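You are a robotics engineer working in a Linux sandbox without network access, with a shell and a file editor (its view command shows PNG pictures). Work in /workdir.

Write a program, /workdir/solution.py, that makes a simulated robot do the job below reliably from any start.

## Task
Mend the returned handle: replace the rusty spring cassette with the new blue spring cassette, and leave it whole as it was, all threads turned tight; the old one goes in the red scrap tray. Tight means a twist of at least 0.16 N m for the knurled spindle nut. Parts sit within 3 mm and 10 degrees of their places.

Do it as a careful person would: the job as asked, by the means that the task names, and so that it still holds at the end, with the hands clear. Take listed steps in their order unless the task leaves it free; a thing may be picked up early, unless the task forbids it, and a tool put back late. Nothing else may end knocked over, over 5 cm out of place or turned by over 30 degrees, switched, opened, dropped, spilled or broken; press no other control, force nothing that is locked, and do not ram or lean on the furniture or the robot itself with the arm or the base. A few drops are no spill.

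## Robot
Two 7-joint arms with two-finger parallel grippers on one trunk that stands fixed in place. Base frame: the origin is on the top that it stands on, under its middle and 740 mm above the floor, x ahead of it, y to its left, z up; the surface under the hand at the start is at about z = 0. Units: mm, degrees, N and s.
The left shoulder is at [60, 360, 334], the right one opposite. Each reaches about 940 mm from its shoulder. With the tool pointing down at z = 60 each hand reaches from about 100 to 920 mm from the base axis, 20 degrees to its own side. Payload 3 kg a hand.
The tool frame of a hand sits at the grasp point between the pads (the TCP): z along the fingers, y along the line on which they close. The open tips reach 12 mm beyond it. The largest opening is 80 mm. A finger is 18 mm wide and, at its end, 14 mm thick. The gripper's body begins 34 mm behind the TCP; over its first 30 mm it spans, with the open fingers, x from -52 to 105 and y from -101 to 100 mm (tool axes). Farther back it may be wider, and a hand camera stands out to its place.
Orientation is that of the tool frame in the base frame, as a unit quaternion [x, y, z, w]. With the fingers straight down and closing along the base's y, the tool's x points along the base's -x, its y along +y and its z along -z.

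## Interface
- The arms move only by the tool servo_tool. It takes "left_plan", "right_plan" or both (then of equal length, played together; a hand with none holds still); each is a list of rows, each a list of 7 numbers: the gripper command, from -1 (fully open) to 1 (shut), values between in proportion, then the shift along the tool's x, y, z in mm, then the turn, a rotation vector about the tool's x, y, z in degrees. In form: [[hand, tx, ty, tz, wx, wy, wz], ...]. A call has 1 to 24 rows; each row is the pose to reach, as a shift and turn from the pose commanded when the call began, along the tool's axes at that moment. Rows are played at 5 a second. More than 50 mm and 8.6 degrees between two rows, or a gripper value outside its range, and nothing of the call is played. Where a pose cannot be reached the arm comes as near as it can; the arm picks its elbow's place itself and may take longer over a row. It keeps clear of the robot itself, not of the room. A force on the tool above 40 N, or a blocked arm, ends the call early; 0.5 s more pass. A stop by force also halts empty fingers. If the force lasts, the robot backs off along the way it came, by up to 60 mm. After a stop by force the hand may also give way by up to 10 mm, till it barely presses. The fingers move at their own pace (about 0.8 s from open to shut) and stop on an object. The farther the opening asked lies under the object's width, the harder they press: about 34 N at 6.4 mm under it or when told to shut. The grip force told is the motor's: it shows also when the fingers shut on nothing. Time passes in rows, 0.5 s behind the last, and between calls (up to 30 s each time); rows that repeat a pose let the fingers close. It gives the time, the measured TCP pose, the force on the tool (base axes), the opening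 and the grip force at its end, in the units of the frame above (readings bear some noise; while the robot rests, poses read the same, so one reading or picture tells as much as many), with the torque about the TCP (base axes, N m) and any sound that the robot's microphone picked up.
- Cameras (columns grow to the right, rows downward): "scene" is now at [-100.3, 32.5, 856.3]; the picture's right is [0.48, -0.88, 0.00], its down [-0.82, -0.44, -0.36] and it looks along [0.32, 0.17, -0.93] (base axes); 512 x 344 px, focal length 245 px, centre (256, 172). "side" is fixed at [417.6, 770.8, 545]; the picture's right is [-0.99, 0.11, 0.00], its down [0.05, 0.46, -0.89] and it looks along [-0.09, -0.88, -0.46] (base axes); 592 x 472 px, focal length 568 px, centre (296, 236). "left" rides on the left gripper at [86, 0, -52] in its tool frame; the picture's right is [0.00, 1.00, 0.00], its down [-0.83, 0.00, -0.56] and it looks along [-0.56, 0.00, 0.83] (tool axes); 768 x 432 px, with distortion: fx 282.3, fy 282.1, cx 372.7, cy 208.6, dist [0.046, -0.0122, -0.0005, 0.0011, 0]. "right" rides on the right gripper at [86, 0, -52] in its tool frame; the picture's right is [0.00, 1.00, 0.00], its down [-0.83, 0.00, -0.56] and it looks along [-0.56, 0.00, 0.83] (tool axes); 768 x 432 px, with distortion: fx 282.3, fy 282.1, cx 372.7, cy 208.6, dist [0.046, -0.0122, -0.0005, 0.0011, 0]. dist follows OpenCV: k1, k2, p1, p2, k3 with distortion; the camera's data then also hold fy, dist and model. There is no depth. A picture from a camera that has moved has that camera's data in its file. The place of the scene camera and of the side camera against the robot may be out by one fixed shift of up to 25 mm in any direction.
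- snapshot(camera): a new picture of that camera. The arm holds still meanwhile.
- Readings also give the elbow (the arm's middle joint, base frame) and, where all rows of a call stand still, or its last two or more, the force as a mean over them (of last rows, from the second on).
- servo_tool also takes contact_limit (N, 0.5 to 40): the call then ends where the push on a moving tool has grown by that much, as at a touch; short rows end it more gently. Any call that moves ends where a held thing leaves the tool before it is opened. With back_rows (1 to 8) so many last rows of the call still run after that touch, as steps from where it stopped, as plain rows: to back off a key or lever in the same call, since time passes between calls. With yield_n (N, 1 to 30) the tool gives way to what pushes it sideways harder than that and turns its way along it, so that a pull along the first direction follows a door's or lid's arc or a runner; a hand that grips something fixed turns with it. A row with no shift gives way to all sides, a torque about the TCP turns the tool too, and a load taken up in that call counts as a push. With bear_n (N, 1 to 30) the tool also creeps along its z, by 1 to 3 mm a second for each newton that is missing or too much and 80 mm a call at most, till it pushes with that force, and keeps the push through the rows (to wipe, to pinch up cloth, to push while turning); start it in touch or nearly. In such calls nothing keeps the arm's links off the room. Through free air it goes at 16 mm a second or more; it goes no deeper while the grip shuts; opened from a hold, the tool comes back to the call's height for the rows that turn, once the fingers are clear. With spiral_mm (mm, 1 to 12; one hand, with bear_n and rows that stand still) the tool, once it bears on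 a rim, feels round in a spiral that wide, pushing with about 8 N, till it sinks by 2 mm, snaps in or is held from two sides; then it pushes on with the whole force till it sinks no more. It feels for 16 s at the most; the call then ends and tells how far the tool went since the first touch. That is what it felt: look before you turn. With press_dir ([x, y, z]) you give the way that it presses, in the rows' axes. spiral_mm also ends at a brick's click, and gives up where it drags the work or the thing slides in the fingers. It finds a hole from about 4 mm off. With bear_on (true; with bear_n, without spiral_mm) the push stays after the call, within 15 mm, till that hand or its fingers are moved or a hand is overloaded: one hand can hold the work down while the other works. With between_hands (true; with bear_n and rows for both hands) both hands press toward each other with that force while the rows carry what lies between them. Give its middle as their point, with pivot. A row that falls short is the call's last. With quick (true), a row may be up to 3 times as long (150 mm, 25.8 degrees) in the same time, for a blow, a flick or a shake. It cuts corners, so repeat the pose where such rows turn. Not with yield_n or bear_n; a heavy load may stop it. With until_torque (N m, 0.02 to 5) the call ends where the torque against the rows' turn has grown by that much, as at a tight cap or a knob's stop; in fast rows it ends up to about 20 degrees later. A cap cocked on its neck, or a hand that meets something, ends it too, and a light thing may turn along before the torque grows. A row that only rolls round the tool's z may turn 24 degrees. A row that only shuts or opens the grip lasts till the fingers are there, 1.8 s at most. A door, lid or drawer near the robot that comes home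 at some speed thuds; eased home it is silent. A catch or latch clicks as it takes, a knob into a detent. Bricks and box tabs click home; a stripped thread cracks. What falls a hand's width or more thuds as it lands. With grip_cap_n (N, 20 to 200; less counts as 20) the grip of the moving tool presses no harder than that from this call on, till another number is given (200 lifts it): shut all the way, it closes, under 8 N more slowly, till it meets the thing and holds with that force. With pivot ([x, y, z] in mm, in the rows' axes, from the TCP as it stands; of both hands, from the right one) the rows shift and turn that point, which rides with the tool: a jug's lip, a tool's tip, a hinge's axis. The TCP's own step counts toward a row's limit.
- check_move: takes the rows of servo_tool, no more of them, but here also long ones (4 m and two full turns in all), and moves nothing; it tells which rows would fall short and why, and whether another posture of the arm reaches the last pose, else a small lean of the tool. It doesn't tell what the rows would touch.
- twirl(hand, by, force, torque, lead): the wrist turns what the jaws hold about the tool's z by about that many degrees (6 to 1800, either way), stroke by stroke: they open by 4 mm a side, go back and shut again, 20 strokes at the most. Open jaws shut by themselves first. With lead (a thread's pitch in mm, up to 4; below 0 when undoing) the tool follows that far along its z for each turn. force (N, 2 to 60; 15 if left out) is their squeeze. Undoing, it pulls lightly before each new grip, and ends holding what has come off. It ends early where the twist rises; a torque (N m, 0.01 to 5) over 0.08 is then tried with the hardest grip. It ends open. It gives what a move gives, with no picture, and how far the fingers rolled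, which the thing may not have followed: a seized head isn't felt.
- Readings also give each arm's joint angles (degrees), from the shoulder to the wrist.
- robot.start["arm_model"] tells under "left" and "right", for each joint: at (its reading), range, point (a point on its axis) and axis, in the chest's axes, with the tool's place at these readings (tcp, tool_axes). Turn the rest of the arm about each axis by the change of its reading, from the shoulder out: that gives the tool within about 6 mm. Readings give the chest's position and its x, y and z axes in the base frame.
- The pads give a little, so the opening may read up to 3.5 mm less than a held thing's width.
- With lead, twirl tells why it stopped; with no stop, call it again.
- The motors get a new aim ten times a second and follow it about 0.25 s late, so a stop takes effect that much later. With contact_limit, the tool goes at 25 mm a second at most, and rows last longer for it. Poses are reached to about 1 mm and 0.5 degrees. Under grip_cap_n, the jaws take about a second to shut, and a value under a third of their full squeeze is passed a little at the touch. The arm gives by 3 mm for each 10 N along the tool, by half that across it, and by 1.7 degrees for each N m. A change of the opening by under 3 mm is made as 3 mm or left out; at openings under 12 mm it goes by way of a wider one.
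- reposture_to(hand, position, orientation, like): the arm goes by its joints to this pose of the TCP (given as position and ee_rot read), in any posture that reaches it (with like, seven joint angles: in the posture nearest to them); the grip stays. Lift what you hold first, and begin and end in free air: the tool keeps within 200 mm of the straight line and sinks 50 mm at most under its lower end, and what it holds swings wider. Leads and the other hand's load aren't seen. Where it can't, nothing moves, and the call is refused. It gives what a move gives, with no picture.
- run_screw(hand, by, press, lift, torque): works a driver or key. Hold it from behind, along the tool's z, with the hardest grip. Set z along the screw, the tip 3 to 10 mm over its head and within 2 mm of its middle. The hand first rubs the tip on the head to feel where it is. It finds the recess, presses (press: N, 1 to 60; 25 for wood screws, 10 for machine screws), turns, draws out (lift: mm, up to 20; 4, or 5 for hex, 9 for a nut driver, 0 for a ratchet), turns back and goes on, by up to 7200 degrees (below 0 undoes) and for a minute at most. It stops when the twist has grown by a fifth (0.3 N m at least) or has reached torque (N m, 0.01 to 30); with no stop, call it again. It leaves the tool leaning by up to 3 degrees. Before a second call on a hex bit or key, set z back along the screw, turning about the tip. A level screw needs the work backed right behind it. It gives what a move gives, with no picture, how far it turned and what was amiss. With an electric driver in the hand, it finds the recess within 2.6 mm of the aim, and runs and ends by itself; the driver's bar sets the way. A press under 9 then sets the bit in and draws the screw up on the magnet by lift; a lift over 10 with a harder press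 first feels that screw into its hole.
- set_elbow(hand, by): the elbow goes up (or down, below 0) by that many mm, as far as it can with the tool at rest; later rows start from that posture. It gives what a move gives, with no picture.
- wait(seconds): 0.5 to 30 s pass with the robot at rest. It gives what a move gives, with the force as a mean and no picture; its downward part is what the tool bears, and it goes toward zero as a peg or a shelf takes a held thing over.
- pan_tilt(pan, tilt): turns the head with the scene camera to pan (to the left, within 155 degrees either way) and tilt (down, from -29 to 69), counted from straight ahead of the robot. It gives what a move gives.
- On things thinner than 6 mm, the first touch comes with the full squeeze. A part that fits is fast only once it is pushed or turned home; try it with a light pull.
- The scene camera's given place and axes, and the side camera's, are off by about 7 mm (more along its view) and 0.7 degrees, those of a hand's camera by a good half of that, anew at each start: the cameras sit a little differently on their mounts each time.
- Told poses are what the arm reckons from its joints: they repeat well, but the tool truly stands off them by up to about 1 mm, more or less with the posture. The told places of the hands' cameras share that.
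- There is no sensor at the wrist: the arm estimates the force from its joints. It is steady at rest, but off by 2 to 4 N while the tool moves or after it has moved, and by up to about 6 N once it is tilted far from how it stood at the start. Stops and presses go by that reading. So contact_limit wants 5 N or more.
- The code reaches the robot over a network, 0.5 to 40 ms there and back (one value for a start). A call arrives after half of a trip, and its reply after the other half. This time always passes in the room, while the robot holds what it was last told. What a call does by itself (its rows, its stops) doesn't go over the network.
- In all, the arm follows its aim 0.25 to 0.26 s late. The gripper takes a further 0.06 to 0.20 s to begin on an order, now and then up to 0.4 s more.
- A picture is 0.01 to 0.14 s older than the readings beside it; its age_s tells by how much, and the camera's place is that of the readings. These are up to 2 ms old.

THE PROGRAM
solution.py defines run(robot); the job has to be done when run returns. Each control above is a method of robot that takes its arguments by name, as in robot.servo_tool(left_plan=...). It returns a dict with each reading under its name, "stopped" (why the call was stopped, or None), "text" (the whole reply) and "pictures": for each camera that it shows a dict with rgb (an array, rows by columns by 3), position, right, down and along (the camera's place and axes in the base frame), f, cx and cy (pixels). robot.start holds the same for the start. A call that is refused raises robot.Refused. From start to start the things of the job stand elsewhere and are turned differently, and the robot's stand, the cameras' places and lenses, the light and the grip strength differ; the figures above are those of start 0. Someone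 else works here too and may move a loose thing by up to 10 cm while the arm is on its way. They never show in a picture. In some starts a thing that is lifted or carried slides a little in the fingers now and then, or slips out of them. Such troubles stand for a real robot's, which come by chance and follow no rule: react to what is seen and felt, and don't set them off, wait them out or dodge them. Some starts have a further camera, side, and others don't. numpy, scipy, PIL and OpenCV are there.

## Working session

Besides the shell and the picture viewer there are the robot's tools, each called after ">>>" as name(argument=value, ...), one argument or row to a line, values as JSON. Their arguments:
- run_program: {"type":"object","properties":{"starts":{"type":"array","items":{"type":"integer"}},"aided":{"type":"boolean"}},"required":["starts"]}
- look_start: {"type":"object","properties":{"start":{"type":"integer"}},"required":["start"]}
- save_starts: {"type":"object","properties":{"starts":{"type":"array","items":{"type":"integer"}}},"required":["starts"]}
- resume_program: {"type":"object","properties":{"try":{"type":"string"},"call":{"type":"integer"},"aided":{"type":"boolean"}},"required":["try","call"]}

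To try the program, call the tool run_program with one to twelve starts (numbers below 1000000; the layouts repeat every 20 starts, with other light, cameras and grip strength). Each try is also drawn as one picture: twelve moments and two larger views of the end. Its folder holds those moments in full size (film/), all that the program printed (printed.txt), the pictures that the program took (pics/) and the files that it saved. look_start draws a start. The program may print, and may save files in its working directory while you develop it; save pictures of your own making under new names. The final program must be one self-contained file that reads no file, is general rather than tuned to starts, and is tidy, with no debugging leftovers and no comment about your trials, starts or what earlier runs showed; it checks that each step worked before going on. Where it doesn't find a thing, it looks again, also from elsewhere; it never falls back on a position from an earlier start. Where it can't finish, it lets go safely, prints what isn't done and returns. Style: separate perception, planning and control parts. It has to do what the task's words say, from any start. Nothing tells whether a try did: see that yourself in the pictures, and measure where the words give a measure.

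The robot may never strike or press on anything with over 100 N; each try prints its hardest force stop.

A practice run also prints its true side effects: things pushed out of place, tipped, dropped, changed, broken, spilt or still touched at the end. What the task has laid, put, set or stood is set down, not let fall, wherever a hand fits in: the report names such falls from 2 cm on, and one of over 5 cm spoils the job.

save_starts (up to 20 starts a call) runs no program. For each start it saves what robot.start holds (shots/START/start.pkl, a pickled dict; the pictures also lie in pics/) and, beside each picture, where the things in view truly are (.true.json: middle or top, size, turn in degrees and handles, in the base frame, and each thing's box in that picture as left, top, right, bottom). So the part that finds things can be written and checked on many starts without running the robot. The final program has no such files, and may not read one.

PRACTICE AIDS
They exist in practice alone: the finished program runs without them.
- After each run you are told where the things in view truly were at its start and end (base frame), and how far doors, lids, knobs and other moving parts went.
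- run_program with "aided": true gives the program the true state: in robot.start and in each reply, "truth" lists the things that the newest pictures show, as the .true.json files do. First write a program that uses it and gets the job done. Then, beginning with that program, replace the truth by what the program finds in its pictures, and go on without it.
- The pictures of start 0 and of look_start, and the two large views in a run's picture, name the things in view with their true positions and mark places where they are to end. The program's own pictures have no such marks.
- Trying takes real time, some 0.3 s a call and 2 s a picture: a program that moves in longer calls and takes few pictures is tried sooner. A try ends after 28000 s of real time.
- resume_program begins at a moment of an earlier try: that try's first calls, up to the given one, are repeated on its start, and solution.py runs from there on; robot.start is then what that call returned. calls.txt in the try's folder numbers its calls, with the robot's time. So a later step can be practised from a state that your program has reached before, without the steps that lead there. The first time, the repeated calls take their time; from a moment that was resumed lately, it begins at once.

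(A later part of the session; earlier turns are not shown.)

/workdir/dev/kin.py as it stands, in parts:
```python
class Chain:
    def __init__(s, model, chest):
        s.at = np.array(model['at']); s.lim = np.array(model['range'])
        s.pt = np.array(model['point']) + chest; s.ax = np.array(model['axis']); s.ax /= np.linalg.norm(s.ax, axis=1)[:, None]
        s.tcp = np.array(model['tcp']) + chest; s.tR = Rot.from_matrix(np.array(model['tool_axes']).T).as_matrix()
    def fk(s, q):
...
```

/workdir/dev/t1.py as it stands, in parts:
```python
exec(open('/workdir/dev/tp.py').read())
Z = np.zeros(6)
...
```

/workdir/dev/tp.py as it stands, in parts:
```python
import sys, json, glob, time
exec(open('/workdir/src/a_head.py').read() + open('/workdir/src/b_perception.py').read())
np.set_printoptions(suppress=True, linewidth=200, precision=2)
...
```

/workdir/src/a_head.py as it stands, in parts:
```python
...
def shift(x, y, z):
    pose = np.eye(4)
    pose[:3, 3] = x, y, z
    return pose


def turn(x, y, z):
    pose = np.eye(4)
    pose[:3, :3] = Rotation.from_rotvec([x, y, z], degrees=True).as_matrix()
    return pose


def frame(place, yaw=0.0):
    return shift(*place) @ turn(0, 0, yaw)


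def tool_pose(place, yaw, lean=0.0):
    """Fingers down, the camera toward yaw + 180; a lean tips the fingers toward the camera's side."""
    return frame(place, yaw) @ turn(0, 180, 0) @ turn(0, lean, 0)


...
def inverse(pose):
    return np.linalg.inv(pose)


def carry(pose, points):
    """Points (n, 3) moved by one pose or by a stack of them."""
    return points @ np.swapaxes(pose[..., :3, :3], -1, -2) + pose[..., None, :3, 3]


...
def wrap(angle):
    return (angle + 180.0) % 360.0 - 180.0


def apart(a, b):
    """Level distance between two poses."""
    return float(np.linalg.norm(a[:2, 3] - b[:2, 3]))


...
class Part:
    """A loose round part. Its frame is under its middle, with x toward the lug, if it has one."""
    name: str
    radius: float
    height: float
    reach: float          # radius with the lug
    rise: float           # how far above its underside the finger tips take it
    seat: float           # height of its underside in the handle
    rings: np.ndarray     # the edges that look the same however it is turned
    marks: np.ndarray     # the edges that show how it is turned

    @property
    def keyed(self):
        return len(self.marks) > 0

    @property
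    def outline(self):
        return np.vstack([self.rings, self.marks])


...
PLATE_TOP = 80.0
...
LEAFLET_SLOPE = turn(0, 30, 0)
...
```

View /workdir/runs/002_start1/pics/003_right.png

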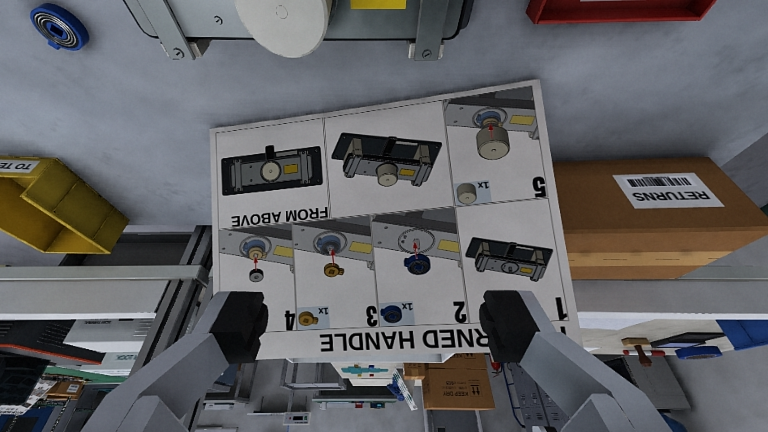

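```bash
cd /workdir; for r in 002 004 005; do echo == $r; cut -c1-330 runs/${r}_start1/printed.txt | head -70; done
```

```text
== 002
[{'name': 'blue spring cassette', 'centre': [358.0, -275.0, 7.0], 'size': [43.0, 38.0, 13.0], 'yaw': -49.0, 'tilt': 0, 'foot_top_z': [0.0, 13.0]}, {'name': 'dust cup', 'centre': [300.0, -20.0, 100.0], 'size': [56.0, 56.0, 40.0], 'yaw': -90.0, 'tilt': 0, 'foot_top_z': [80.0, 120.0]}, {'name': 'red scrap tray', 'top': [290.0, 260.
 t 1.6 p [ 329.6 -200.4  379.2] ypr [ 0.  -0.2 -0.1] f [ 1.  -0.6 -0.1] tq [ 0.34 -0.03 -0.16] open 80.2 0.2 q [13.6, -46.8, 14.0, 151.4, 10.4, 74.6, 20.5] stop None
time_s: 1.6
left_position: [566.5, 241.1, 339.0]
left_ee_rot: [-0.001, 1.0, 0.0, 0.0]
left_wrist_force: [0.0, 0.0, -0.3]
left_torque: [0.02, -0.03, -0.02]
left_opening: 80.2
left_finger_force: 0.1
left_joint angles: [8.2, -4.9, 4.9, 123.3, 0.5, 61.6, 12.9]
left_elbow: [112.8, 344.8, 656.0]
right_position: [329.6, -200.4, 379.2]
right_ee_rot: [0.0, 1.0, -0.001, 0.002]
right_wrist_force: [1.0, -0.6, -0.1]
right_torque: [0.34, -0.03, -0.16]
right_opening: 80.2
right_finger_force: 0.2
right_joint angles: [13.6, -46.8, 14.0, 151.4, 10.4, 74.6, 20.5]
right_elbow: [-114.8, -382.2, 609.0]
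right joints allow a turn about the tool's z of: [130.0, -300.0]
chest position: [0.0, 0.2, 334.0]
chest axes: [[1.0, 0.0, 0.0], [0.0, 1.0, 0.0], [0.0, 0.0, 1.0]]
head pan, tilt: [0.0, 64.6]
dict_keys(['stopped', 'text', 'time_s', 'left_position', 'left_ee_rot', 'left_wrist_force', 'left_torque', 'left_opening', 'left_finger_force', 'left_joint angles', 'left_elbow', 'right_position', 'right_ee_rot', 'right_wrist_force', 'right_torque', 'right_opening', 'right_finger_force', 'right_joint angles', 'right_elbow', "rig
 t 3.6 p [329.8  37.  300. ] ypr [ -0.1 -20.   -0.2] f [0.1 1.1 0. ] tq [ 0.03 -0.2   0.06] open 80.2 0.2 q [5.2, -23.1, 53.9, 142.5, 2.1, 41.0, 57.2] stop None
 t 4.7 p [349.9 -50.3 260.4] ypr [ -0.1 -20.    0.1] f [ 0.9  1.1 -1.1] tq [-0.08  0.14 -0.2 ] open 80.2 0.1 q [9.3, -27.5, 43.8, 156.6, 6.0, 31.3, 47.2] stop None
 t 5.8 p [349.9  37.  260.7] ypr [ -0.1 -20.   -0.3] f [ 2.1 -0.9 -0.8] tq [ 0.05 -0.11  0.12] open 80.2 0.0 q [-2.8, -16.0, 60.2, 143.2, -5.6, 34.4, 62.3] stop None
 t 7.1 p [370.  140.2 260. ] ypr [  0.2 -19.9  -0. ] f [ 2.2  1.3 -0.6] tq [-0.25 -0.01  0.06] open 80.2 0.1 q [-1.2, 19.0, 66.4, 120.5, -46.7, 51.9, 92.4] stop None
 t 8.7 p [299.5 -19.8 201.1] ypr [ 0.1 -0.3  0.5] f [ 0.4  2.5 -0.4] tq [-0.06  0.19  0.2 ] open 80.2 0.0 q [-57.4, 27.0, 109.3, 150.1, -37.1, 45.4, 81.6] stop None
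 t 9.7 p [300.5 -20.1 140.3] ypr [ 0.1 -0.1  0.1] f [0.2 1.5 1.5] tq [-0.16 -0.11 -0.06] open 80.2 0.2 q [-38.7, 17.2, 88.2, 151.7, -33.8, 32.2, 78.7] stop None
 t 10.6 p [299.7 -20.7 199.8] ypr [ 0.1 -0.2  0.2] f [ 2.2  0.7 -0.7] tq [-0.08  0.27 -0.12] open 80.2 0.1 q [-58.3, 25.8, 110.1, 150.3, -35.7, 44.7, 80.6] stop None
 t 12.5 p [ 357.8 -275.3  200.3] ypr [ 0.1 -0.2  0.2] f [ 1.4  0.9 -0.4] tq [-0.07  0.35 -0.03] open 80.2 0.1 q [-109.1, 56.8, 115.5, 165.8, -57.3, 63.4, 56.5] stop None
 t 15.5 p [ 357.8 -275.5   40.2] ypr [0.  0.  0.1] f [1.3 0.1 1.6] tq [0.21 0.06 0.17] open 80.2 0.0 q [-30.1, 14.5, 29.9, 163.8, -63.0, 7.9, 61.9] stop None
 t 16.8 p [ 384.9 -275.3   40.1] ypr [ 0.4 25.1  0.3] f [ 0.6 -0.4  1.1] tq [-0.15  0.11 -0.09] open 80.2 0.0 q [-46.3, 27.6, 51.3, 148.5, -27.3, 43.3, 31.0] stop None
taken
[{'name': 'blue spring cassette', 'centre': [358.0, -275.0, 7.0], 'size': [43.0, 38.0, 13.0], 'yaw': -49.0, 'tilt': 0, 'foot_top_z': [0.0, 13.0]}, {'name': 'dust cup', 'centre': [300.0, -20.0, 100.0], 'size': [56.0, 56.0, 40.0], 'yaw': -90.0, 'tilt': 0, 'foot_top_z': [80.0, 120.0]}, {'name': 'red scrap tray', 'top': [290.0, 260.
== 004
 t 2.3 p [299.6 -20.6 340. ] ypr [0. 0. 0.] f [ 0.5 -0.7 -0.7] tq [ 0.   -0.22  0.11] open 80.2 0.0 q [20.8, -27.4, 31.2, 141.3, 15.4, 63.5, 42.1] stop None
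 t 3.8 p [299.9 -19.7 150.7] ypr [0. 0. 0.] f [1.8 0.2 0.7] tq [-0.04  0.11  0.09] open 80.2 0.0 q [15.4, -3.0, 40.1, 153.2, 4.1, 29.2, 51.8] stop None
 t 4.9 p [299.8 -20.3 108.1] ypr [0.1 0.  0. ] f [1.2 0.1 0.8] tq [-0.08  0.15 -0.05] open 80.2 0.1 q [15.1, 6.5, 37.6, 153.2, -10.5, 22.0, 62.2] stop None
grip t 6.5 p [299.8 -19.8 108.3] ypr [ 0.1 -0.   0.1] f [1.7 3.7 0.2] tq [-0.1   0.11  0.02] open 55.9 31.4 q [15.2, 6.5, 37.6, 153.2, -10.5, 21.9, 62.2] stop None
   NOTE heard: pop
lift t 9.2 p [299.9 -20.3 130.2] ypr [ 0.1 -0.1  0.1] f [ 0.3  1.1 -1.7] tq [-0.02  0.09 -0.04] open 55.9 32.3 q [14.4, 1.3, 40.0, 153.6, -2.0, 25.4, 56.1] stop None
 t 10.1 p [299.6 -20.6 180.3] ypr [0.1 0.  0. ] f [ 0.   1.2 -2.7] tq [-0.08  0.   -0.24] open 55.9 32.3 q [16.5, -9.1, 39.6, 152.6, 10.2, 34.8, 47.3] stop None
 t 11.6 p [169.2  70.1 180.1] ypr [ 0.1 -0.   0.1] f [ 0.8  0.5 -1.2] tq [-0.11  0.1  -0.09] open 55.9 32.7 q [23.5, -4.5, 52.9, 147.6, 6.3, 35.2, 71.0] stop None
 t 12.9 p [169.9  70.1  36. ] ypr [ 0.1 -0.   0.1] f [ 0.4 -0.8  0.6] tq [-0.02  0.2  -0.11] open 55.9 32.6 q [39.2, 25.5, 29.0, 143.5, -41.8, 18.2, 105.9] stop None
   NOTE stopped in row 4 (right hand): the force on the tool changed by as much as was asked; the commanded pose now lies on the row's line, as far along as the tool got
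set t 14.3 p [169.7  69.8  27.9] ypr [0.1 0.  0. ] f [1.3 1.2 0.2] tq [-0.15  0.23  0.13] open 55.9 33.0 q [42.7, 26.3, 25.5, 143.1, -41.0, 16.9, 105.5] stop stopped in row 4 (right hand): the force on the tool changed by as much as was asked; the commanded pose now lies on the row's line, as far along as the tool got
 t 15.2 p [169.8  70.   27.8] ypr [0.1 0.  0. ] f [1.2 0.7 0.1] tq [-0.05  0.22  0.11] open 80.2 0.1 q [42.7, 26.3, 25.4, 143.1, -41.2, 16.8, 105.7] stop None
 t 16.5 p [170.   69.7 179.9] ypr [ 0.1 -0.   0.1] f [1.5 0.7 0.1] tq [0.04 0.13 0.01] open 80.2 0.2 q [23.6, -4.6, 52.7, 147.7, 6.4, 35.1, 70.9] stop None
 t 18.0 p [300.  -20.8 179.8] ypr [ 0.1 -0.   0.1] f [1.6 0.3 0.2] tq [0.   0.26 0.04] open 80.2 0.1 q [17.1, -8.9, 39.0, 152.6, 10.0, 34.7, 47.4] stop None
 t 18.7 p [300.5 -20.1 140.8] ypr [0.1 0.  0. ] f [2.5 1.  1.2] tq [-0.28  0.25 -0.08] open 80.2 0.0 q [14.6, -0.9, 40.3, 153.3, 1.1, 27.3, 53.9] stop None
      blue spring cassette [358.0, -275.0, 7.0] -49.0 0
      stop cam [300.0, -16.0, 97.0] -90.0 0
      knurled spindle nut [300.0, -20.0, 108.0] -90.0 0
      dust cup [170.0, 70.0, 20.0] -90.0 0
      rusty spring cassette [300.0, -22.0, 87.0] -90.0 0
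 t 20.1 p [325.4 -20.7 124.7] ypr [-0.  25.1 -0.1] f [1.2 0.2 0.5] tq [-0.19  0.16 -0.22] open 80.2 0.0 q [9.4, 13.0, 36.4, 138.5, 13.3, 49.4, 36.0] stop None
 t 21.4 p [300.5 -19.9 130.5] ypr [-0.2 -0.2  0.1] f [ 0.9  0.4 -1.8] tq [0.04 0.04 0.12] open 80.2 0.1 q [16.6, 1.3, 37.8, 153.5, -2.3, 25.3, 56.6] stop None
 t 22.1 p [300.3 -20.4 115.4] ypr [-0.2 -0.1  0. ] f [0.3 1.9 0.4] tq [-0.13 -0.16  0.05] open 80.2 0.0 q [16.7, 4.6, 36.6, 153.4, -7.2, 23.0, 60.0] stop None
 t 25.1 p [300.4 -20.4 124.6] ypr [89.8  0.   0.2] f [ 1.7  1.6 -1.3] tq [-0.05  0.13 -0.16] open 80.2 0.0 q [10.5, 2.8, 43.4, 153.3, -4.4, 24.8, -32.0] stop None
 t 32.8 p [300.4 -19.9 124.5] ypr [-90.2  -0.1   0.1] f [ 1.4  1.3 -0.3] tq [-0.36  0.22  0.13] open 80.2 0.1 q [144.7, 34.6, -82.1, 148.7, 57.1, 41.9, 105.4] stop None
 t 35.7 p [300.4 -20.8 124.9] ypr [0.2 0.1 0.1] f [ 1.6 -0.2 -0.1] tq [0.1  0.28 0.05] open 80.2 0.1 q [139.0, 15.5, -78.7, 151.8, 32.8, 29.1, 31.1] stop None
 t 36.9 p [300.2 -20.6 115.7] ypr [-0.2  0.1 -0. ] f [1.5 0.1 0.1] tq [0.07 0.07 0.07] open 39.9 0.1 q [133.6, 16.4, -72.7, 151.5, 35.2, 28.0, 29.8] stop None
grip nut t 38.0 p [300.1 -19.7 115.9] ypr [-0.1  0.   0.1] f [ 1.2  3.6 -0.2] tq [ 0.02  0.12 -0.03] open 25.1 31.1 q [133.6, 16.4, -72.7, 151.5, 35.2, 28.0, 29.8] stop None
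      blue spring cassette [358.0, -275.0, 7.0] -49.0 0
      stop cam [300.0, -16.0, 97.0] -90.0 0
      knurled spindle nut [300.0, -20.0, 108.0] -90.0 0
      dust cup [170.0, 70.0, 20.0] -90.0 0
      rusty spring cassette [300.0, -22.0, 86.0] -90.0 0
twirl t 62.1 p [300.9 -19.7 116.6] ypr [ 1.8e+02  1.0e-01 -1.0e-01] f [ 1.4  0.1 -1.2] tq [-0.02 -0.01 -0.03] open 39.5 0.0 q [76.9, 3.8, -21.5, 153.3, 3.5, 23.0, -127.8] stop None
fingers rolled: -360.0 | strokes: 3
      blue spring cassette [358.0, -275.0, 7.0] -49.0 0
      stop cam [300.0, -16.0, 98.0] -90.0 0
      knurled spindle nut [300.0, -20.0, 109.0] -105.0 0
      dust cup [170.0, 70.0, 20.0] -90.0 0
      rusty spring cassette [300.0, -22.0, 87.0] -90.0 0
== 005
 t 62.2 p [300.9 -19.6 116.6] ypr [ 1.8e+02  1.0e-01 -1.0e-01] f [ 1.3  0.3 -0.9] tq [-0.03 -0.03 -0.04] open 39.5 0.1 q [76.9, 3.8, -21.5, 153.3, 3.5, 23.0, -127.8] stop None
twirl t 121.7 p [300.3 -19.8 118.1] ypr [-1.8e+02 -1.0e-01 -8.0e-01] f [ 0.8 -0.5  0.1] tq [ 0.05  0.12 -0.01] open 38.8 0.1 q [38.3, 3.3, 16.1, 153.8, -0.9, 22.4, -124.9] stop None
fingers rolled: -720.0 | strokes: 5
      knurled spindle nut [300.0, -20.0, 111.0] -105.0 0
twirl t 181.6 p [299.6 -19.6 119.5] ypr [179.9  -0.6  -0.7] f [1.7 1.1 0.9] tq [-0.2   0.22 -0.09] open 38.8 0.1 q [25.3, 3.4, 28.8, 153.5, -1.8, 23.3, -124.2] stop None
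fingers rolled: -720.0 | strokes: 5
      knurled spindle nut [300.0, -20.0, 113.0] -106.0 0
twirl t 213.8 p [300.6 -19.8 125.7] ypr [-120.1    0.3   -0.9] f [ 0.5  0.4 -0.5] tq [-0.02  0.11 -0.05] open 24.7 19.2 q [18.9, 2.4, 35.3, 153.4, -1.2, 24.5, -184.7] stop it has come off its thread and is still held
fingers rolled: -420.0 | strokes: 3 | stopped: it has come off its thread and is still held
      knurled spindle nut [300.0, -20.0, 119.0] -45.0 1
 t 215.4 p [300.2 -19.8 151. ] ypr [-120.1    0.2   -0.8] f [ 0.3  0.6 -2.6] tq [-0.09  0.11 -0.03] open 24.7 31.1 q [19.5, -3.0, 35.8, 153.3, 5.4, 29.0, -189.4] stop None
      blue spring cassette [358.0, -275.0, 7.0] -49.0 0
      stop cam [300.0, -16.0, 98.0] -90.0 0
      knurled spindle nut [300.0, -20.0, 144.0] -45.0 1
      dust cup [170.0, 70.0, 20.0] -90.0 0
      rusty spring cassette [300.0, -22.0, 87.0] -90.0 0
```

```bash
cd /workdir; for r in 007 008 009; do echo == $r; cut -c1-260 runs/${r}_start1/printed.txt | head -60; done; ls runs/*/pics/*side.png | tr '\n' ' '
```

```text
== 007
 t 248.4 p [299.6 -20.  145.1] ypr [90.2  0.   0. ] f [ 1.4  0.7 -2.9] tq [-0.32  0.27 -0.17] open 36.9 23.8 q [9.3, -2.1, 46.0, 153.4, 3.2, 28.0, -37.7] stop None
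(0, 0, 0) [300.  -20.1  95.6] [ 1.4 -0.9  0.4] [0.06 0.08 0.04] 36.9 True
(0.6, 0, 0) [300.5 -20.   95.5] [ 1.5 -0.2  3. ] [-0.15  0.27  0.06] 36.9 True
(1.2, 0, 0) [300.9 -20.4  95.5] [ 0.  -0.1  1.7] [0.04 0.27 0.12] 36.9 True
(2, 0, 0) [302.  -19.9 116.2] [-0.3  0.5  2. ] [-0.15  0.07  0.09] 36.9 True
(3, 0, 0) [304.  -19.4 125.1] [ 1.   1.3 -0.6] [-0.03  0.18  0.04] 36.9 True
(0, 1, 0) [299.7 -19.5  95.4] [-0.2  0.2  0.2] [0.   0.05 0.27] 36.9 True
(0, 2, 0) [300.3 -18.9 108.1] [ 2.1 -1.1  1.6] [0.11 0.34 0.24] 36.9 True
(0, -1, 0) [300.  -19.7  95.5] [1.6 1.7 0.9] [-0.15  0.12  0.05] 36.9 True
(0, -2, 0) [300.1 -21.2 115.5] [ 1.7 -0.3  0.2] [0.07 0.2  0.03] 36.9 True
(0, 0, 4) [299.9 -21.  115.3] [1.8 1.4 1. ] [-0.17  0.19  0.04] 36.9 True
(0, 0, 8) [300.3 -19.8 114.1] [ 1.5 -0.3  1.5] [-0.17  0.11  0.12] 36.9 True
(0, 0, 12) [299.3 -19.8 115.1] [2.5 1.2 0.7] [0.05 0.21 0.2 ] 36.9 True
(0, 0, 0) [300.1 -19.7  95.6] [1.3 1.5 0.8] [0.   0.22 0.12] 36.9 True
      blue spring cassette [358.0, -275.0, 7.0] -49.0 0
      stop cam [300.0, -74.0, 85.0] -90.0 0
      knurled spindle nut [300.0, 38.0, 86.0] 165.0 0
      dust cup [170.0, 70.0, 20.0] -90.0 0
      rusty spring cassette [299.0, -23.0, 127.0] -90.0 0
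== 008
 248.4 [299.7 -20.3 145. ] [90.2  0.   0. ] f [ 1.4  0.7 -2.9] tz -0.17 op 36.9 22.6 q [  9  -2  46 153   3  28 -38] 
(3, 0, 0) [302.1 -19.1 124.3] [-0.9  0.4 -0.5] [ 0.11  0.21 -0.13] 36.9 True
  > 256.9 [300.3 -20.4  95.6] [90.5 -0.1 -0.1] f [1.7 1.6 1.6] tz 0.13 op 36.9 23.7 q [ 12  10  39 153 -18  20 -23] STOP
      the right tool went since the first touch: [-1.7, -0.4, -20.8] | stopped in row 2 (right hand): it sank and bears again, or is held from two sides; the commanded pose is now the measured one
      rusty spring cassette [300.0, -23.0, 87.0] -90.0 0
(0, -2, 0) [300.7 -20.3 106.1] [-0.2  4.1  0. ] [ 0.    0.1  -0.22] 36.9 True
  > 271.6 [300.8 -20.   95.5] [89.8  0.5 -0. ] f [ 0.3 -1.   1.2] tz 0.07 op 36.9 23.3 q [ 12  10  39 152 -18  21 -22] STOP
      the right tool went since the first touch: [0.6, 0.3, 0.1] | stopped in row 2 (right hand): it sank and bears again, or is held from two sides; the commanded pose is now the measured one
      rusty spring cassette [300.0, -23.0, 87.0] -90.0 0
(0, 0, 5) [300.4 -19.9  99.2] [ 0.4 -0.2  0.4] [ 0.25 -0.16  0.11] 36.9 True
  > 287.9 [299.9 -19.4  95.5] [92.4  0.3  0. ] f [ 1.8 -0.2  1.2] tz 0.02 op 36.9 23.9 q [ 13  10  39 152 -18  21 -24] STOP
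      the right tool went since the first touch: [-0.2, 0.4, -3.5] | stopped in row 2 (right hand): it sank and bears again, or is held from two sides; the commanded pose is now the measured one
      rusty spring cassette [300.0, -22.0, 87.0] -88.0 1
(1.5, 1.5, -3) [301.8 -18.5 115.7] [0.5 0.  1.9] [0.11 0.16 0.13] 36.9 True
  > 297.8 [300.5 -19.7  96.9] [87.7 -0.2 -0.3] f [1.6 1.9 0.3] tz 0.26 op 36.9 24.3 q [ 12  10  39 153 -18  20 -20] STOP
      the right tool went since the first touch: [-1.5, -0.9, -18.8] | stopped in row 2 (right hand): it sank and bears again, or is held from two sides; the commanded pose is now the measured one
      rusty spring cassette [300.0, -22.0, 89.0] -93.0 2
cas in 305.0 [299.8 -19.5  95.4] [89.8 -0.2  0. ] f [0.2 0.8 0.8] tz 0.13 op 36.9 23.5 q [ 12  10  39 153 -18  20 -22] STOP
cam 310.7 [300.2 -78.8  94.3] [89.9 -0.2  0. ] f [2.8 0.1 1.2] tz 0.01 op 25.8 23.4 q [  6   3  42 161  -7  16 -35] 
cam in 316.7 [300.5 -20.4 107. ] [89.8 -0.2  0. ] f [1.7 0.5 0.1] tz 0.22 op 25.8 23.5 q [  8   8  44 153 -14  22 -25] STOP
nut 322.0 [299.3  38.2  93. ] [89.8 -0.1 -0.1] f [ 1.   0.4 -0.6] tz 0.24 op 24.7 23.7 q [ 16  18  39 143 -26  25 -12] 
nut on 327.8 [300.2 -19.8 121.5] [89.8 -0.2  0. ] f [1.3 1.7 0.6] tz 0.03 op 24.7 23.0 q [  5   4  48 153  -7  24 -30] STOP
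      blue spring cassette [358.0, -275.0, 7.0] -49.0 0
      stop cam [300.0, -16.0, 98.0] -90.0 0
      knurled spindle nut [300.0, -20.0, 114.0] 165.0 0
      dust cup [170.0, 70.0, 20.0] -90.0 0
      rusty spring cassette [300.0, -23.0, 87.0] -91.0 0
twirl 377.4 [300.4 -19.5 118.1] [89.4 -0.2  0.5] f [ 1.   1.1 -0.9] tz -0.02 op 38.8 0.1 q [ 18   4  36 153  -5  24 -32] 
fingers rolled: 720.0 | strokes: 6
      knurled spindle nut [300.0, -20.0, 112.0] 165.0 0
twirl 427.8 [300.4 -19.3 115.8] [89.7 -0.4  0.7] f [ 0.8  0.3 -0.2] tz -0.03 op 38.8 0.1 q [ 22   4  32 153  -4  23 -33] 
fingers rolled: 720.0 | strokes: 6
      knurled spindle nut [300.0, -20.0, 110.0] 165.0 0
twirl 487.9 [300.2 -19.4 114.8] [105.3  -0.4   0.8] f [ 1.6  1.2 -0.6] tz -0.09 op 38.8 0.1 q [ 22   5  32 153  -4  24 -48] STOP
fingers rolled: 674.0 | strokes: 7 | stopped: the twist at the wrist rose to the torque asked for
      knurled spindle nut [300.0, -20.0, 108.0] -177.0 0
== 009
 487.9 [300.2 -19.3 114.8] [105.3  -0.4   0.8] f [ 1.7  1.1 -0.7] tz -0.09 op 38.8 0.1 q [ 22   5  32 153  -4  24 -48] 
grip 489.7 [300.2 -19.3 114.8] [105.4  -0.4   0.9] f [ 1.8  1.3 -0.8] tz -0.1 op 24.3 40.0 q [ 22   5  32 153  -4  23 -48] 
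-0.5 105.69 -0.18 -48.2 None 
-1.0 106.1 -0.13 -48.4 None 
-0.5 106.26 -0.09 -48.5 None 
0.0 106.01 0.12 -48.7 None 
0.5 105.36 0.16 -48.1 None 
1.0 104.79 0.26 -47.4 None 
1.5 104.22 0.21 -47.3 None 
2.0 103.9 0.2 -46.6 None 
2.5 103.23 0.1 -46.0 None 
3.0 102.82 0.23 -45.4 None 
5.0 101.03 0.15 -44.0 179.0 
7.0 99.01 0.14 -41.2 177.0 
9.0 97.06 0.25 -39.7 176.0 
11.0 95.1 0.14 -37.7 175.0 
13.0 93.0 0.26 -36.0 174.0 
15.0 90.89 0.25 -33.8 174.0 
17.0 88.87 0.09 -31.4 174.0 
19.0 87.0 0.15 -29.5 174.0 
21.0 84.81 0.19 -27.9 174.0 
23.0 83.1 0.26 -26.0 173.0 
25.0 80.75 0.13 -23.7 173.0 
27.0 78.55 0.26 -21.6 173.0 
29.0 76.67 0.11 -19.5 173.0 
31.0 74.72 -0.14 -18.1 173.0 
36.0 69.64 0.19 -12.1 173.0 
41.0 65.19 0.32 -7.8 173.0 
46.0 60.0 0.33 -2.7 171.0 
51.0 54.67 0.37 2.3 170.0 
56.0 49.54 0.14 7.9 170.0 
61.0 44.67 -0.01 12.4 170.0 
66.0 39.41 0.06 16.9 170.0 
71.0 34.66 0.33 22.0 170.0 
76.0 30.13 0.31 26.0 170.0 
81.0 24.82 0.26 31.6 170.0 
runs/002_start1/pics/000_side.png runs/003_start1/pics/000_side.png runs/003_start1/pics/037_side.png runs/004_start1/pics/000_side.png runs/004_start1/pics/031_side.png runs/006_start1/pics/098_side.png runs/006_start1/pics/101_side.png runs/006_start1/pics/103_side.png runs/012_start1/pics/000_side.png runs/012_start1/pics/015_side.png runs/012_start1/pics/025_side.png 
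```

```bash
cd /workdir; cat > src/c_planning.py <<'E'

# ======================================================================================
# Planning
# ======================================================================================

HOVER = 75.0                                    # the hand looks at its work from this far back
PARKED = np.array([-50.0, -30, 0, 140, 0, 70, 0])
CLOSEST = 3.0                                   # least gap between the arm and the room


def hand_balls(opening):
    """Balls (x, y, z, radius) that cover the hand, in the tool frame."""
    half = opening / 2
    fingers = [(x, s * (half + y), z, r) for s in (-1, 1) for x in (-3, 3)
               for y, z, r in ((7, 5, 7), (8, -6, 8), (14, -18, 10), (20, -28, 11))]
    body = [(x, y, z, 16) for x in (-15, 15) for y in np.linspace(-86, 86, 8) for z in (-50, -84)]
    block = [(-37, y, z, 16) for y in (-12, 12) for z in (-50, -80)]
    camera = [(x, y, z, 17) for x, z in ((88, -51), (80, -72), (50, -84)) for y in (-10, 10)]
    wrist = [(0, 0, z, 50) for z in (-130, -170, -215)]
    return np.array(fingers + body + block + camera + wrist, float)


class Chain:
    """The kinematics of one arm. Its methods take stacks of postures, in degrees."""

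    def __init__(self, model, chest):
        self.zero = np.array(model["at"], float)
        self.low, self.high = np.array(model["range"], float).T
        self.points = carry(chest, np.array(model["point"], float))
        self.axes = np.array(model["axis"], float) @ chest[:3, :3].T
        self.axes /= np.linalg.norm(self.axes, axis=1, keepdims=True)
        self.tool = chest @ shift(*model["tcp"])
        self.tool[:3, :3] = chest[:3, :3] @ Rotation.from_matrix(np.transpose(model["tool_axes"])).as_matrix()
        self.shoulder = self.points[1]

    def forward(self, joints):
        """The tool's poses, and a point on and the direction of each joint's axis."""
        joints = np.atleast_2d(joints)
        link, points, axes = np.tile(np.eye(4), (len(joints), 1, 1)), [], []
        for point, axis, angles in zip(self.points, self.axes, (joints - self.zero).T):
            points.append(link[:, :3, :3] @ point + link[:, :3, 3])
            axes.append(link[:, :3, :3] @ axis)
            step = np.tile(np.eye(4), (len(joints), 1, 1))
            step[:, :3, :3] = Rotation.from_rotvec(np.outer(angles, axis), degrees=True).as_matrix()
            step[:, :3, 3] = point - step[:, :3, :3] @ point
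            link = link @ step
        return link @ self.tool, np.stack(points, 1), np.stack(axes, 1)

    def usual_postures(self, tools, swivel=0.0):
        """Rough postures with the elbow up, from which to solve for the tool poses."""
        x, y = (tools[:, :2, 3] - 200 * tools[:, :2, 2] - self.shoulder[:2]).T
        bearing = np.degrees(np.arctan2(y, x)) * self.axes[0, 2]
        joints = np.tile([0.0, 10, swivel, 130, 0, 40, 0], (len(tools), 1))
        joints[:, 0] = bearing - swivel
        error = np.swapaxes(self.forward(joints)[0], 1, 2)[:, :3, :3] @ tools[:, :3, :3]
        roll = np.degrees(np.arctan2(error[:, 1, 0] - error[:, 0, 1], error[:, 0, 0] + error[:, 1, 1]))
        joints[:, 6] = roll * np.sign(self.axes[6] @ self.tool[:3, 2])
        return joints

    def solve(self, tools, joints):
        """Postures for the tool poses, near the given ones, and how far they keep from the joints' ends."""
        joints, middle = np.array(joints, float), (self.low[6] + self.high[6]) / 2
        for _ in range(25):
            poses, points, axes = self.forward(joints)
            twist = Rotation.from_matrix(tools[:, :3, :3] @ np.swapaxes(poses[:, :3, :3], 1, 2)).as_rotvec()
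            error = np.c_[(tools - poses)[:, :3, 3] / 300, twist]
            if np.abs(error).max() < 1e-4:
                break
            rates = np.concatenate([np.cross(axes, poses[:, None, :3, 3] - points) / 300, axes], axis=2)
            change = (rates @ np.linalg.solve(np.swapaxes(rates, 1, 2) @ rates + 1e-3 * np.eye(6),
                                              error[..., None]))[..., 0]
            joints += np.degrees(change * np.minimum(1, 0.4 / (np.abs(change).max(1, keepdims=True) + 1e-9)))
            joints[:, :6] = joints[:, :6].clip(self.low[:6], self.high[:6])
        joints[:, 6] = middle + wrap(joints[:, 6] - middle)
        slack = np.minimum(joints - self.low, self.high - joints).min(1)
        return joints, np.where(np.abs(error).max(1) < 2e-3, slack, -1.0)

    def balls(self, joints):
        """The tool's poses, and the centres and radii of balls that cover the forearm and the upper arm."""
        poses, points, axes = self.forward(joints)
        shoulder, elbow, wrist = points[:, 1], points[:, 3], points[:, 5]
        forearm = axes[:, 4] * np.sign(((wrist - elbow) * axes[:, 4]).sum(1, keepdims=True))
        centres = [wrist + s * axes[:, 5] - d * forearm for d in (0, 75, 150) for s in (-45, 45)]
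        centres += [wrist - d * forearm for d in (230, 300)] + [elbow + s * axes[:, 3] for s in (-55, 55)]
        centres += [shoulder + s * (points[:, 2] - shoulder) for s in (0.35, 0.7)]
        centres += [shoulder + s * axes[:, 1] for s in (-65, 65)]
        return poses, np.stack(centres, 1), np.array([55.0] * 6 + [62] * 6 + [66] * 2)


def box(pose, x0, x1, y0, y1, z0, z1):
    middle = shift((x0 + x1) / 2, (y0 + y1) / 2, (z0 + z1) / 2)
    return inverse(pose @ middle), np.array([x1 - x0, y1 - y0, z1 - z0]) / 2, 0.0


def drum(pose, radius, z0, z1):
    return inverse(pose @ shift(0, 0, (z0 + z1) / 2)), np.array([radius, (z1 - z0) / 2]), 0.0


def ball(centre, radius):
    return shift(*-centre), np.zeros(3), radius


def gaps(solids, centres, radii):
    """For each set of balls (n, k, 3): its least distance from the solids."""
    least = np.full(len(centres), np.inf)
    for into, half, rounding in solids:
        local = np.abs(centres @ into[:3, :3].T + into[:3, 3])
        if len(half) == 2:
            local = np.stack([np.hypot(local[..., 0], local[..., 1]), local[..., 2]], axis=-1)
        beyond = local - half
        distance = np.linalg.norm(np.maximum(beyond, 0), axis=-1) + np.minimum(beyond.max(-1), 0)
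        least = np.minimum(least, (distance - rounding - radii).min(-1))
    return least


class Room:
    """What is known of the bench: the fixed things, and where the loose parts lie."""

    def __init__(self, chains):
        self.chains = chains
        self.handle = self.tray = self.leaflet = None
        self.parts = {}

    def furniture(self):
        here = np.eye(4)
        solids = [drum(here, 50, 0, 120), box(here, 0, 85, -30, 30, 80, 118), box(turn(0, -7, 0), -32, 32, -32, 32, 0, 900)]
        for chain in self.chains.values():
            foot = shift(*chain.shoulder[:2], 0)
            solids += [box(foot, -135, 20, -95, 95, 0, 90), drum(foot, 78, 0, 145), drum(foot, 62, 145, 390)]
        if self.handle is None:
            return solids + [box(here, 130, 1000, -700, 700, 0, 275)]
        solids += [box(self.handle, *size) for size in (
            (-56, 56, -151, 151, 0, 8), (-36, 36, -124, 124, 0, PLATE_TOP - 1), (-80, 0, -13, 13, 0, 40),
            (-50, 50, 87, 113, 0, 88), (-50, 50, -113, -87, 0, 88), (-4, 4, -4, 4, 0, 110))]
        solids += [box(self.handle, 225, 800, -900, 900, 0, 140), box(self.handle, 385, 800, -900, 900, 0, 900)]
        if self.leaflet is None:
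            solids.append(box(self.handle @ shift(70, 0, 0) @ LEAFLET_SLOPE, 0, 300, -330, 330, 0, 310))
        else:
            solids += [box(self.leaflet @ LEAFLET_SLOPE, -6, 10, -215, 215, 0, 312),
                       box(self.leaflet, 40, 200, -215, 215, 0, 70)]
        if self.tray is not None:
            solids += [box(self.tray, *size, 0, 27) for size in (
                (-57, -50, -77, 77), (50, 57, -77, 77), (-57, 57, -77, -70), (-57, 57, 70, 77))]
        return solids

    def loose(self, without):
        return [drum(pose, part.reach, 0, part.height) for part, pose in self.parts.items() if part not in without]

    def parked_arm(self, working):
        _, centres, radii = next(chain for side, chain in self.chains.items() if side != working).balls(PARKED)
        return [ball(centre, radius) for centre, radius in zip(centres[0], radii)]

    def stacked(self):
        return [part for part, pose in self.parts.items() if self.handle is not None and apart(pose, self.handle) < 6]

    def open_bench(self, places, gap, without=()):
        """Which of the places (n, 3) have that much free bench round them."""
        solids = self.furniture() + self.loose(without) + [box(self.tray, -57, 57, -77, 77, 0, 27)]
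        return gaps(solids, places[:, None] * [1, 1, 0] + [0, 0, 6], gap) > 0


@dataclass
class Stance:
    """How an arm stands to its work: the tool's pose there, and the posture from which it looks at it."""
    side: str
    tool: np.ndarray
    joints: np.ndarray


@dataclass
class Transfer:
    grip: np.ndarray          # the tool's pose in the part's frame
    pick: Stance
    place: np.ndarray         # where the part goes
    cost: float


class Planner:
    """Chooses arm, grip, places and ways that keep clear of the room."""

    def __init__(self, room):
        self.room = room

    def clearance(self, side, joints, opening, solids, load=None):
        """For each posture the gap between the arm, with its load (balls in the tool frame), and the solids."""
        tools, centres, radii = self.room.chains[side].balls(joints)
        hand = hand_balls(opening) if load is None else np.vstack([hand_balls(opening), load])
        return np.minimum(gaps(solids, carry(tools, hand[:, :3]), hand[:, 3]), gaps(solids, centres[:, :10], radii[:10]))

    def stances(self, side, tools, opening, part=None, back=HOVER):
        """For each tool pose: what it costs to work there (inf if the arm can't), and the posture to look from."""
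        room, chain = self.room, self.room.chains[side]
        on_spindle = room.handle is not None and apart(tools[0], room.handle) < 10
        solids = room.furniture() + room.parked_arm(side) + room.loose([part] + room.stacked() * on_spindle)
        hand, hovers = hand_balls(opening), tools @ shift(0, 0, -back)
        gap = np.min([gaps(solids, carry(tools @ shift(0, 0, -back * share), hand[8:, :3]), hand[8:, 3])
                      for share in (0, 0.33, 0.67, 1)], axis=0)
        gap = np.minimum(gap, (carry(tools, hand[8:, :3])[..., 2] - hand[8:, 3]).min(1))
        if not on_spindle:
            gap = np.minimum(gap, gaps(solids, carry(tools, hand[:8, :3]), hand[:8, 3]) + 3)
        costs, postures = np.full(len(tools), np.inf), np.zeros((len(tools), 7))
        free = np.flatnonzero(gap > CLOSEST)
        for swivel in (0, -45, 45) if len(free) else ():
            low, low_slack = chain.solve(tools[free], chain.usual_postures(tools[free], swivel))
            high, high_slack = chain.solve(hovers[free], low)
            slack = np.where(np.abs(high - low).max(1) < 40, np.minimum(low_slack, high_slack), -1)
            least = np.minimum.reduce([gap[free]] + [gaps(solids, centres[:, :10], radii[:10]) - 10
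                                                     for _, centres, radii in map(chain.balls, (low, high))])
            cost = (np.maximum(0, 22 - slack) / 6) ** 2 + (np.maximum(0, 16 - least) / 5) ** 2 + abs(swivel) / 60
            cost[(slack < 8) | (least < CLOSEST)] = np.inf
            better = cost < costs[free]
            costs[free[better]], postures[free[better]] = cost[better], high[better]
        return costs, postures

    def stance(self, side, tool, opening, part=None, back=HOVER):
        costs, postures = self.stances(side, tool[None], opening, part, back)
        return Stance(side, tool, postures[0]) if np.isfinite(costs[0]) else None

    @staticmethod
    def grips(part, exact):
        """Tool poses in the part's frame, with their costs. The exact ones are fit for work on the spindle."""
        grips, costs = [], []
        for yaw, lean in itertools.product(np.arange(0, 360, 15), (0,) if exact else (0, 15, 30)):
            to_lug = abs(wrap(2 * yaw)) / 2 if part.keyed else 0
            if to_lug <= 30 or not exact:
                tip = part.rise + 9 * np.sin(np.radians(lean))
                grips.append(tool_pose((0, 0, tip + 3), yaw, lean) @ shift(0, 0, -9))
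                costs.append(lean / 10 + (to_lug / 30) ** 2 * 0.4)
        return np.array(grips), np.array(costs)

    def transfers(self, side, part, places, place_costs, exact):
        """The ways, best first, in which the arm can take the part from where it lies to one of the places."""
        grips, costs = self.grips(part, exact)
        tools = self.room.parts[part] @ grips
        pick_costs, postures = self.stances(side, tools, part.opening, part)
        costs, found = costs + pick_costs, []
        for i in np.argsort(costs)[:10]:
            if not np.isfinite(costs[i]) or (found and costs[i] + place_costs.min() > min(t.cost for t in found)):
                break
            total = self.stances(side, places @ grips[i], part.opening, part)[0] + place_costs + costs[i]
            if np.isfinite(total.min()):
                found.append(Transfer(grips[i], Stance(side, tools[i], postures[i]), places[total.argmin()], total.min()))
        return sorted(found, key=lambda transfer: transfer.cost)

    def route(self, side, start, goal, opening, load=None):
        """Postures that lead from one to the other, clear of the room; None if there are none."""
        room, chain = self.room, self.room.chains[side]
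        solids = room.furniture() + room.parked_arm(side) + room.loose([])
        ends = np.array([start, goal])
        needed = min(20.0, self.clearance(side, ends, opening, solids, load).min() - 3)
        tools = chain.forward(ends)[0]
        ways = [[]]
        for height in (150, 200, 260, 330, 400):
            lifted = tools.copy()
            lifted[:, 2, 3] = np.maximum(tools[:, 2, 3], height)
            joints, slack = chain.solve(lifted, ends)
            ways.append([joints[i] for i in (0, 1) if slack[i] > 3 and height > tools[i, 2, 3] + 10
                         and abs(joints[i, 6] - ends[i, 6]) < 60])
        drawn_in = [np.r_[joints[0] + joints[2], PARKED[1:6], joints[6]] for joints in ends]
        ways += [way[:1] + middle + way[1:] for middle in (drawn_in[:1], drawn_in[1:], drawn_in) for way in ways]
        for way in ways:
            stops = [start] + way + [goal]
            path = np.vstack([np.linspace(a, b, int(np.abs(b - a).max() / 3) + 2) for a, b in zip(stops, stops[1:])])
            if self.clearance(side, path, opening, solids, load).min() >= needed:
                return stops[1:]
        return None
E
python3 - <<'E'
import re
p='/workdir/src/a_head.py'; s=open(p).read()
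s=s.replace('''    @property
    def outline(self):''','''    @property
    def opening(self):
        """How wide the jaws open to go round it."""
        return min(2 * self.radius + 20, 80.0)

    @property
    def outline(self):''')
open(p,'w').write(s)
p='/workdir/dev/tp.py'; s=open(p).read()
s=s.replace("open('/workdir/src/b_perception.py').read())","open('/workdir/src/b_perception.py').read() + open('/workdir/src/c_planning.py').read())")
s+='''
import pickle
def chains_of(start):
    chest = shift(*start['chest position']); chest[:3, :3] = np.array(start['chest axes']).T
    return {s: Chain(start['arm_model'][s], chest) for s in ('left', 'right')}
'''
open(p,'w').write(s)
E
grep -n "side" runs/012_start1/solution.py | tail; cut -c1-200 runs/012_start1/printed.txt | head -40; cat runs/012_start1/pics/015_side.json; ls runs/012_start1/pics runs/006_start1/pics | tr '\n' ' '
```

```text
22:        s.opening = rep[s.side + '_opening']
23:        s.q = rep[s.side + '_joint angles']
29:        print(tag, s.rep['time_s'], s.p, e.round(1), 'f', s.f, 'tz', s.t[2], 'op', s.opening, s.rep[s.side + '_finger_force'], 'q', np.round(s.q).astype(int), 'STOP' if s.rep['stopped'] else '')
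41:            rep = s.take(s.r.servo_tool(**{s.side + '_plan': rows}, **kw))
50:        return s.r.snapshot(camera=s.side)['pictures'][s.side]
89:        q, e = K[A.side].ik(np.array(p, float), R.as_matrix(), seed)
92:            r = A.take(robot.reposture_to(hand=A.side, position=list(map(float, p)), orientation=R.as_quat().tolist(), like=q[0].tolist())); A.sync()
93:            print('like', q[0].round(), e.round(1), extra(r)); A.show(); print('    fk err', (K[A.side].fk(A.q)[0][0] - A.p).round(1))
101:    rp(A, [100, -130, 340], down(90, 0), [90, -30, 0, 160, 0, 50, 0]); robot.snapshot(camera='side')
109:    rp(A, [100, -130, 100], down(90, 0), A.q);  robot.snapshot(camera='side')
like [-50. -31.  -1. 139.  -0.  72.  -1.] [0.] 
 2.5 [299.6 660.2 400.2] [50.1 -0.2  0.1] f [ 0.3  0.4 -0.5] tz 0.12 op 80.2 0.1 q [-49 -32  -2 140  -1  72   0] 
    fk err [0.1 0.1 0.5]
like [ 17.  -9.  20. 126.  22.  91.  31.] [0.] 
 4.1 [330.2 -59.2 339.9] [-0.1 33.9 -0. ] f [ 1.2 -0.1 -0.6] tz -0.29 op 80.2 0.2 q [ 18  -9  19 126  22  91  31] 
    fk err [ 0.3  0.  -0.2]
like [-40. -96.  49. 148.  75. 124. 116.] [322.6] 
 9.0 [249.7 -60.  339.9] [-179.9   -0.     0.1] f [ 0.2  2.4 -0.6] tz 0.07 op 80.2 0.1 q [-39  86 124 144 -59 106 -69] 
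    fk err [-0.6  0.1 -0.1]
 10.3 [249.8 -60.  199.8] [-179.9   -0.1    0.2] f [0.1 2.  0.8] tz 0.23 op 80.2 0.0 q [-47  82 103 155 -74  88 -71] 
 12.7 [ 230.3 -160.   200.1] [139.9  -0.2  -0.3] f [ 0.7 -0.3 -0.5] tz -0.04 op 80.2 0.1 q [-86  64 122 174 -56  67 -52] 
 14.0 [ 230.  -159.6  340. ] [140.   -0.2  -0.3] f [ 0.5 -0.1 -2.5] tz -0.04 op 80.2 0.2 q [-81  73 142 160 -36  88 -53] 
like [ 85. -64.  -4. 166.  -4.  78.  -6.] [0.] 
 20.1 [ 100.2 -130.   340.2] [90.2  0.  -0.2] f [ 3.   0.6 -0.1] tz -0.16 op 80.2 0.1 q [ 83 -64  -3 166  -3  78  -7] 
    fk err [-0.1  0.2  0.2]
{'stopped': None, 'text': 'right hand would fall short: row 1 (row 1: joint 2, 4 at its end (1 is at the shoulder); short by 200.0 mm and 0.0 degrees; another posture of the arm reaches the last pose)
{'stopped': None, 'text': 'right hand would fall short: row 1 (row 1: joint 2, 4 at its end (1 is at the shoulder); short by 234.0 mm and 0.0 degrees; no clear posture reaches the last pose from here;
{'stopped': None, 'text': 'right hand would fall short: row 1 (row 1: joint 2, 4 at its end (1 is at the shoulder); short by 277.0 mm and 0.0 degrees; no clear posture reaches the last pose from here;
refused [108. -66. -43. 171. -44.  65.  19.] [109.19703627] it found no way there; nothing moved
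like [ 84. -56. -11. 171. -13.  47.  -3.] [211.9] 
 24.7 [ 100.  -130.1  149.9] [90.  -0.2 -0.1] f [1.5 0.7 0.4] tz -0.09 op 80.2 0.0 q [ -23   13  112  156  156  -30 -160] 
    fk err [ 0.3  0.5 -0.1]
like [ -17.   10.  104.  156.  158.  -28. -163.] [0.] 
 25.6 [ 100.1 -129.9  140.2] [90.  -0.2 -0.1] f [ 0.6 -0.6  1.3] tz 0.11 op 80.2 0.1 q [ -14   14  104  157  151  -30 -154] 
    fk err [0.3 0.5 0.2]
like [ 66. -51.  33. 171.  37.  45. -29.] [192.8] 
 26.5 [ 100.2 -130.2  140.1] [90.  -0.2 -0.2] f [ 1.  -1.   1.2] tz 0.01 op 80.2 0.0 q [ -12   17  104  158  146  -31 -147] 
    fk err [-0.4  0.8  0.2]
like [  15.   14.   76.  158.  142.  -23. -143.] [0.] 
 27.9 [  99.8 -130.    99.9] [90.   0.  -0.2] f [1.5 0.7 0.8] tz 0.14 op 80.2 0.0 q [  13   16   80  159  138  -24 -138] 
    fk err [-0.   0.3  0.1]
{"position": [91.9, -697.8, 529.2], "right": [0.9024, -0.4308, 0.0], "down": [-0.2069, -0.4334, -0.8771], "along": [0.3779, 0.7915, -0.4803], "f": 573.4, "cx": 296.0, "cy": 236.0, "age_s": 0.091}runs/006_start1/pics: 053_right.json 053_right.png 056_right.json 056_right.png 064_right.json 064_right.png 066_right.json 066_right.png 068_right.json 068_right.png 075_right.json 075_right.png 083_right.json 083_right.png 085_right.json 085_right.png 087_right.json 087_right.png 094_right.json 094_right.png 098_side.json 098_side.png 099_scene.json 099_scene.png 101_side.json 101_side.png 103_side.json 103_side.png  runs/012_start1/pics: 000_left.json 000_left.png 000_right.json 000_right.png 000_scene.json 000_scene.png 000_side.json 000_side.png 003_right.json 003_right.png 004_scene.json 004_scene.png 006_right.json 006_right.png 009_right.json 009_right.png 011_right.json 011_right.png 015_side.json 015_side.png 025_side.json 025_side.png 
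```

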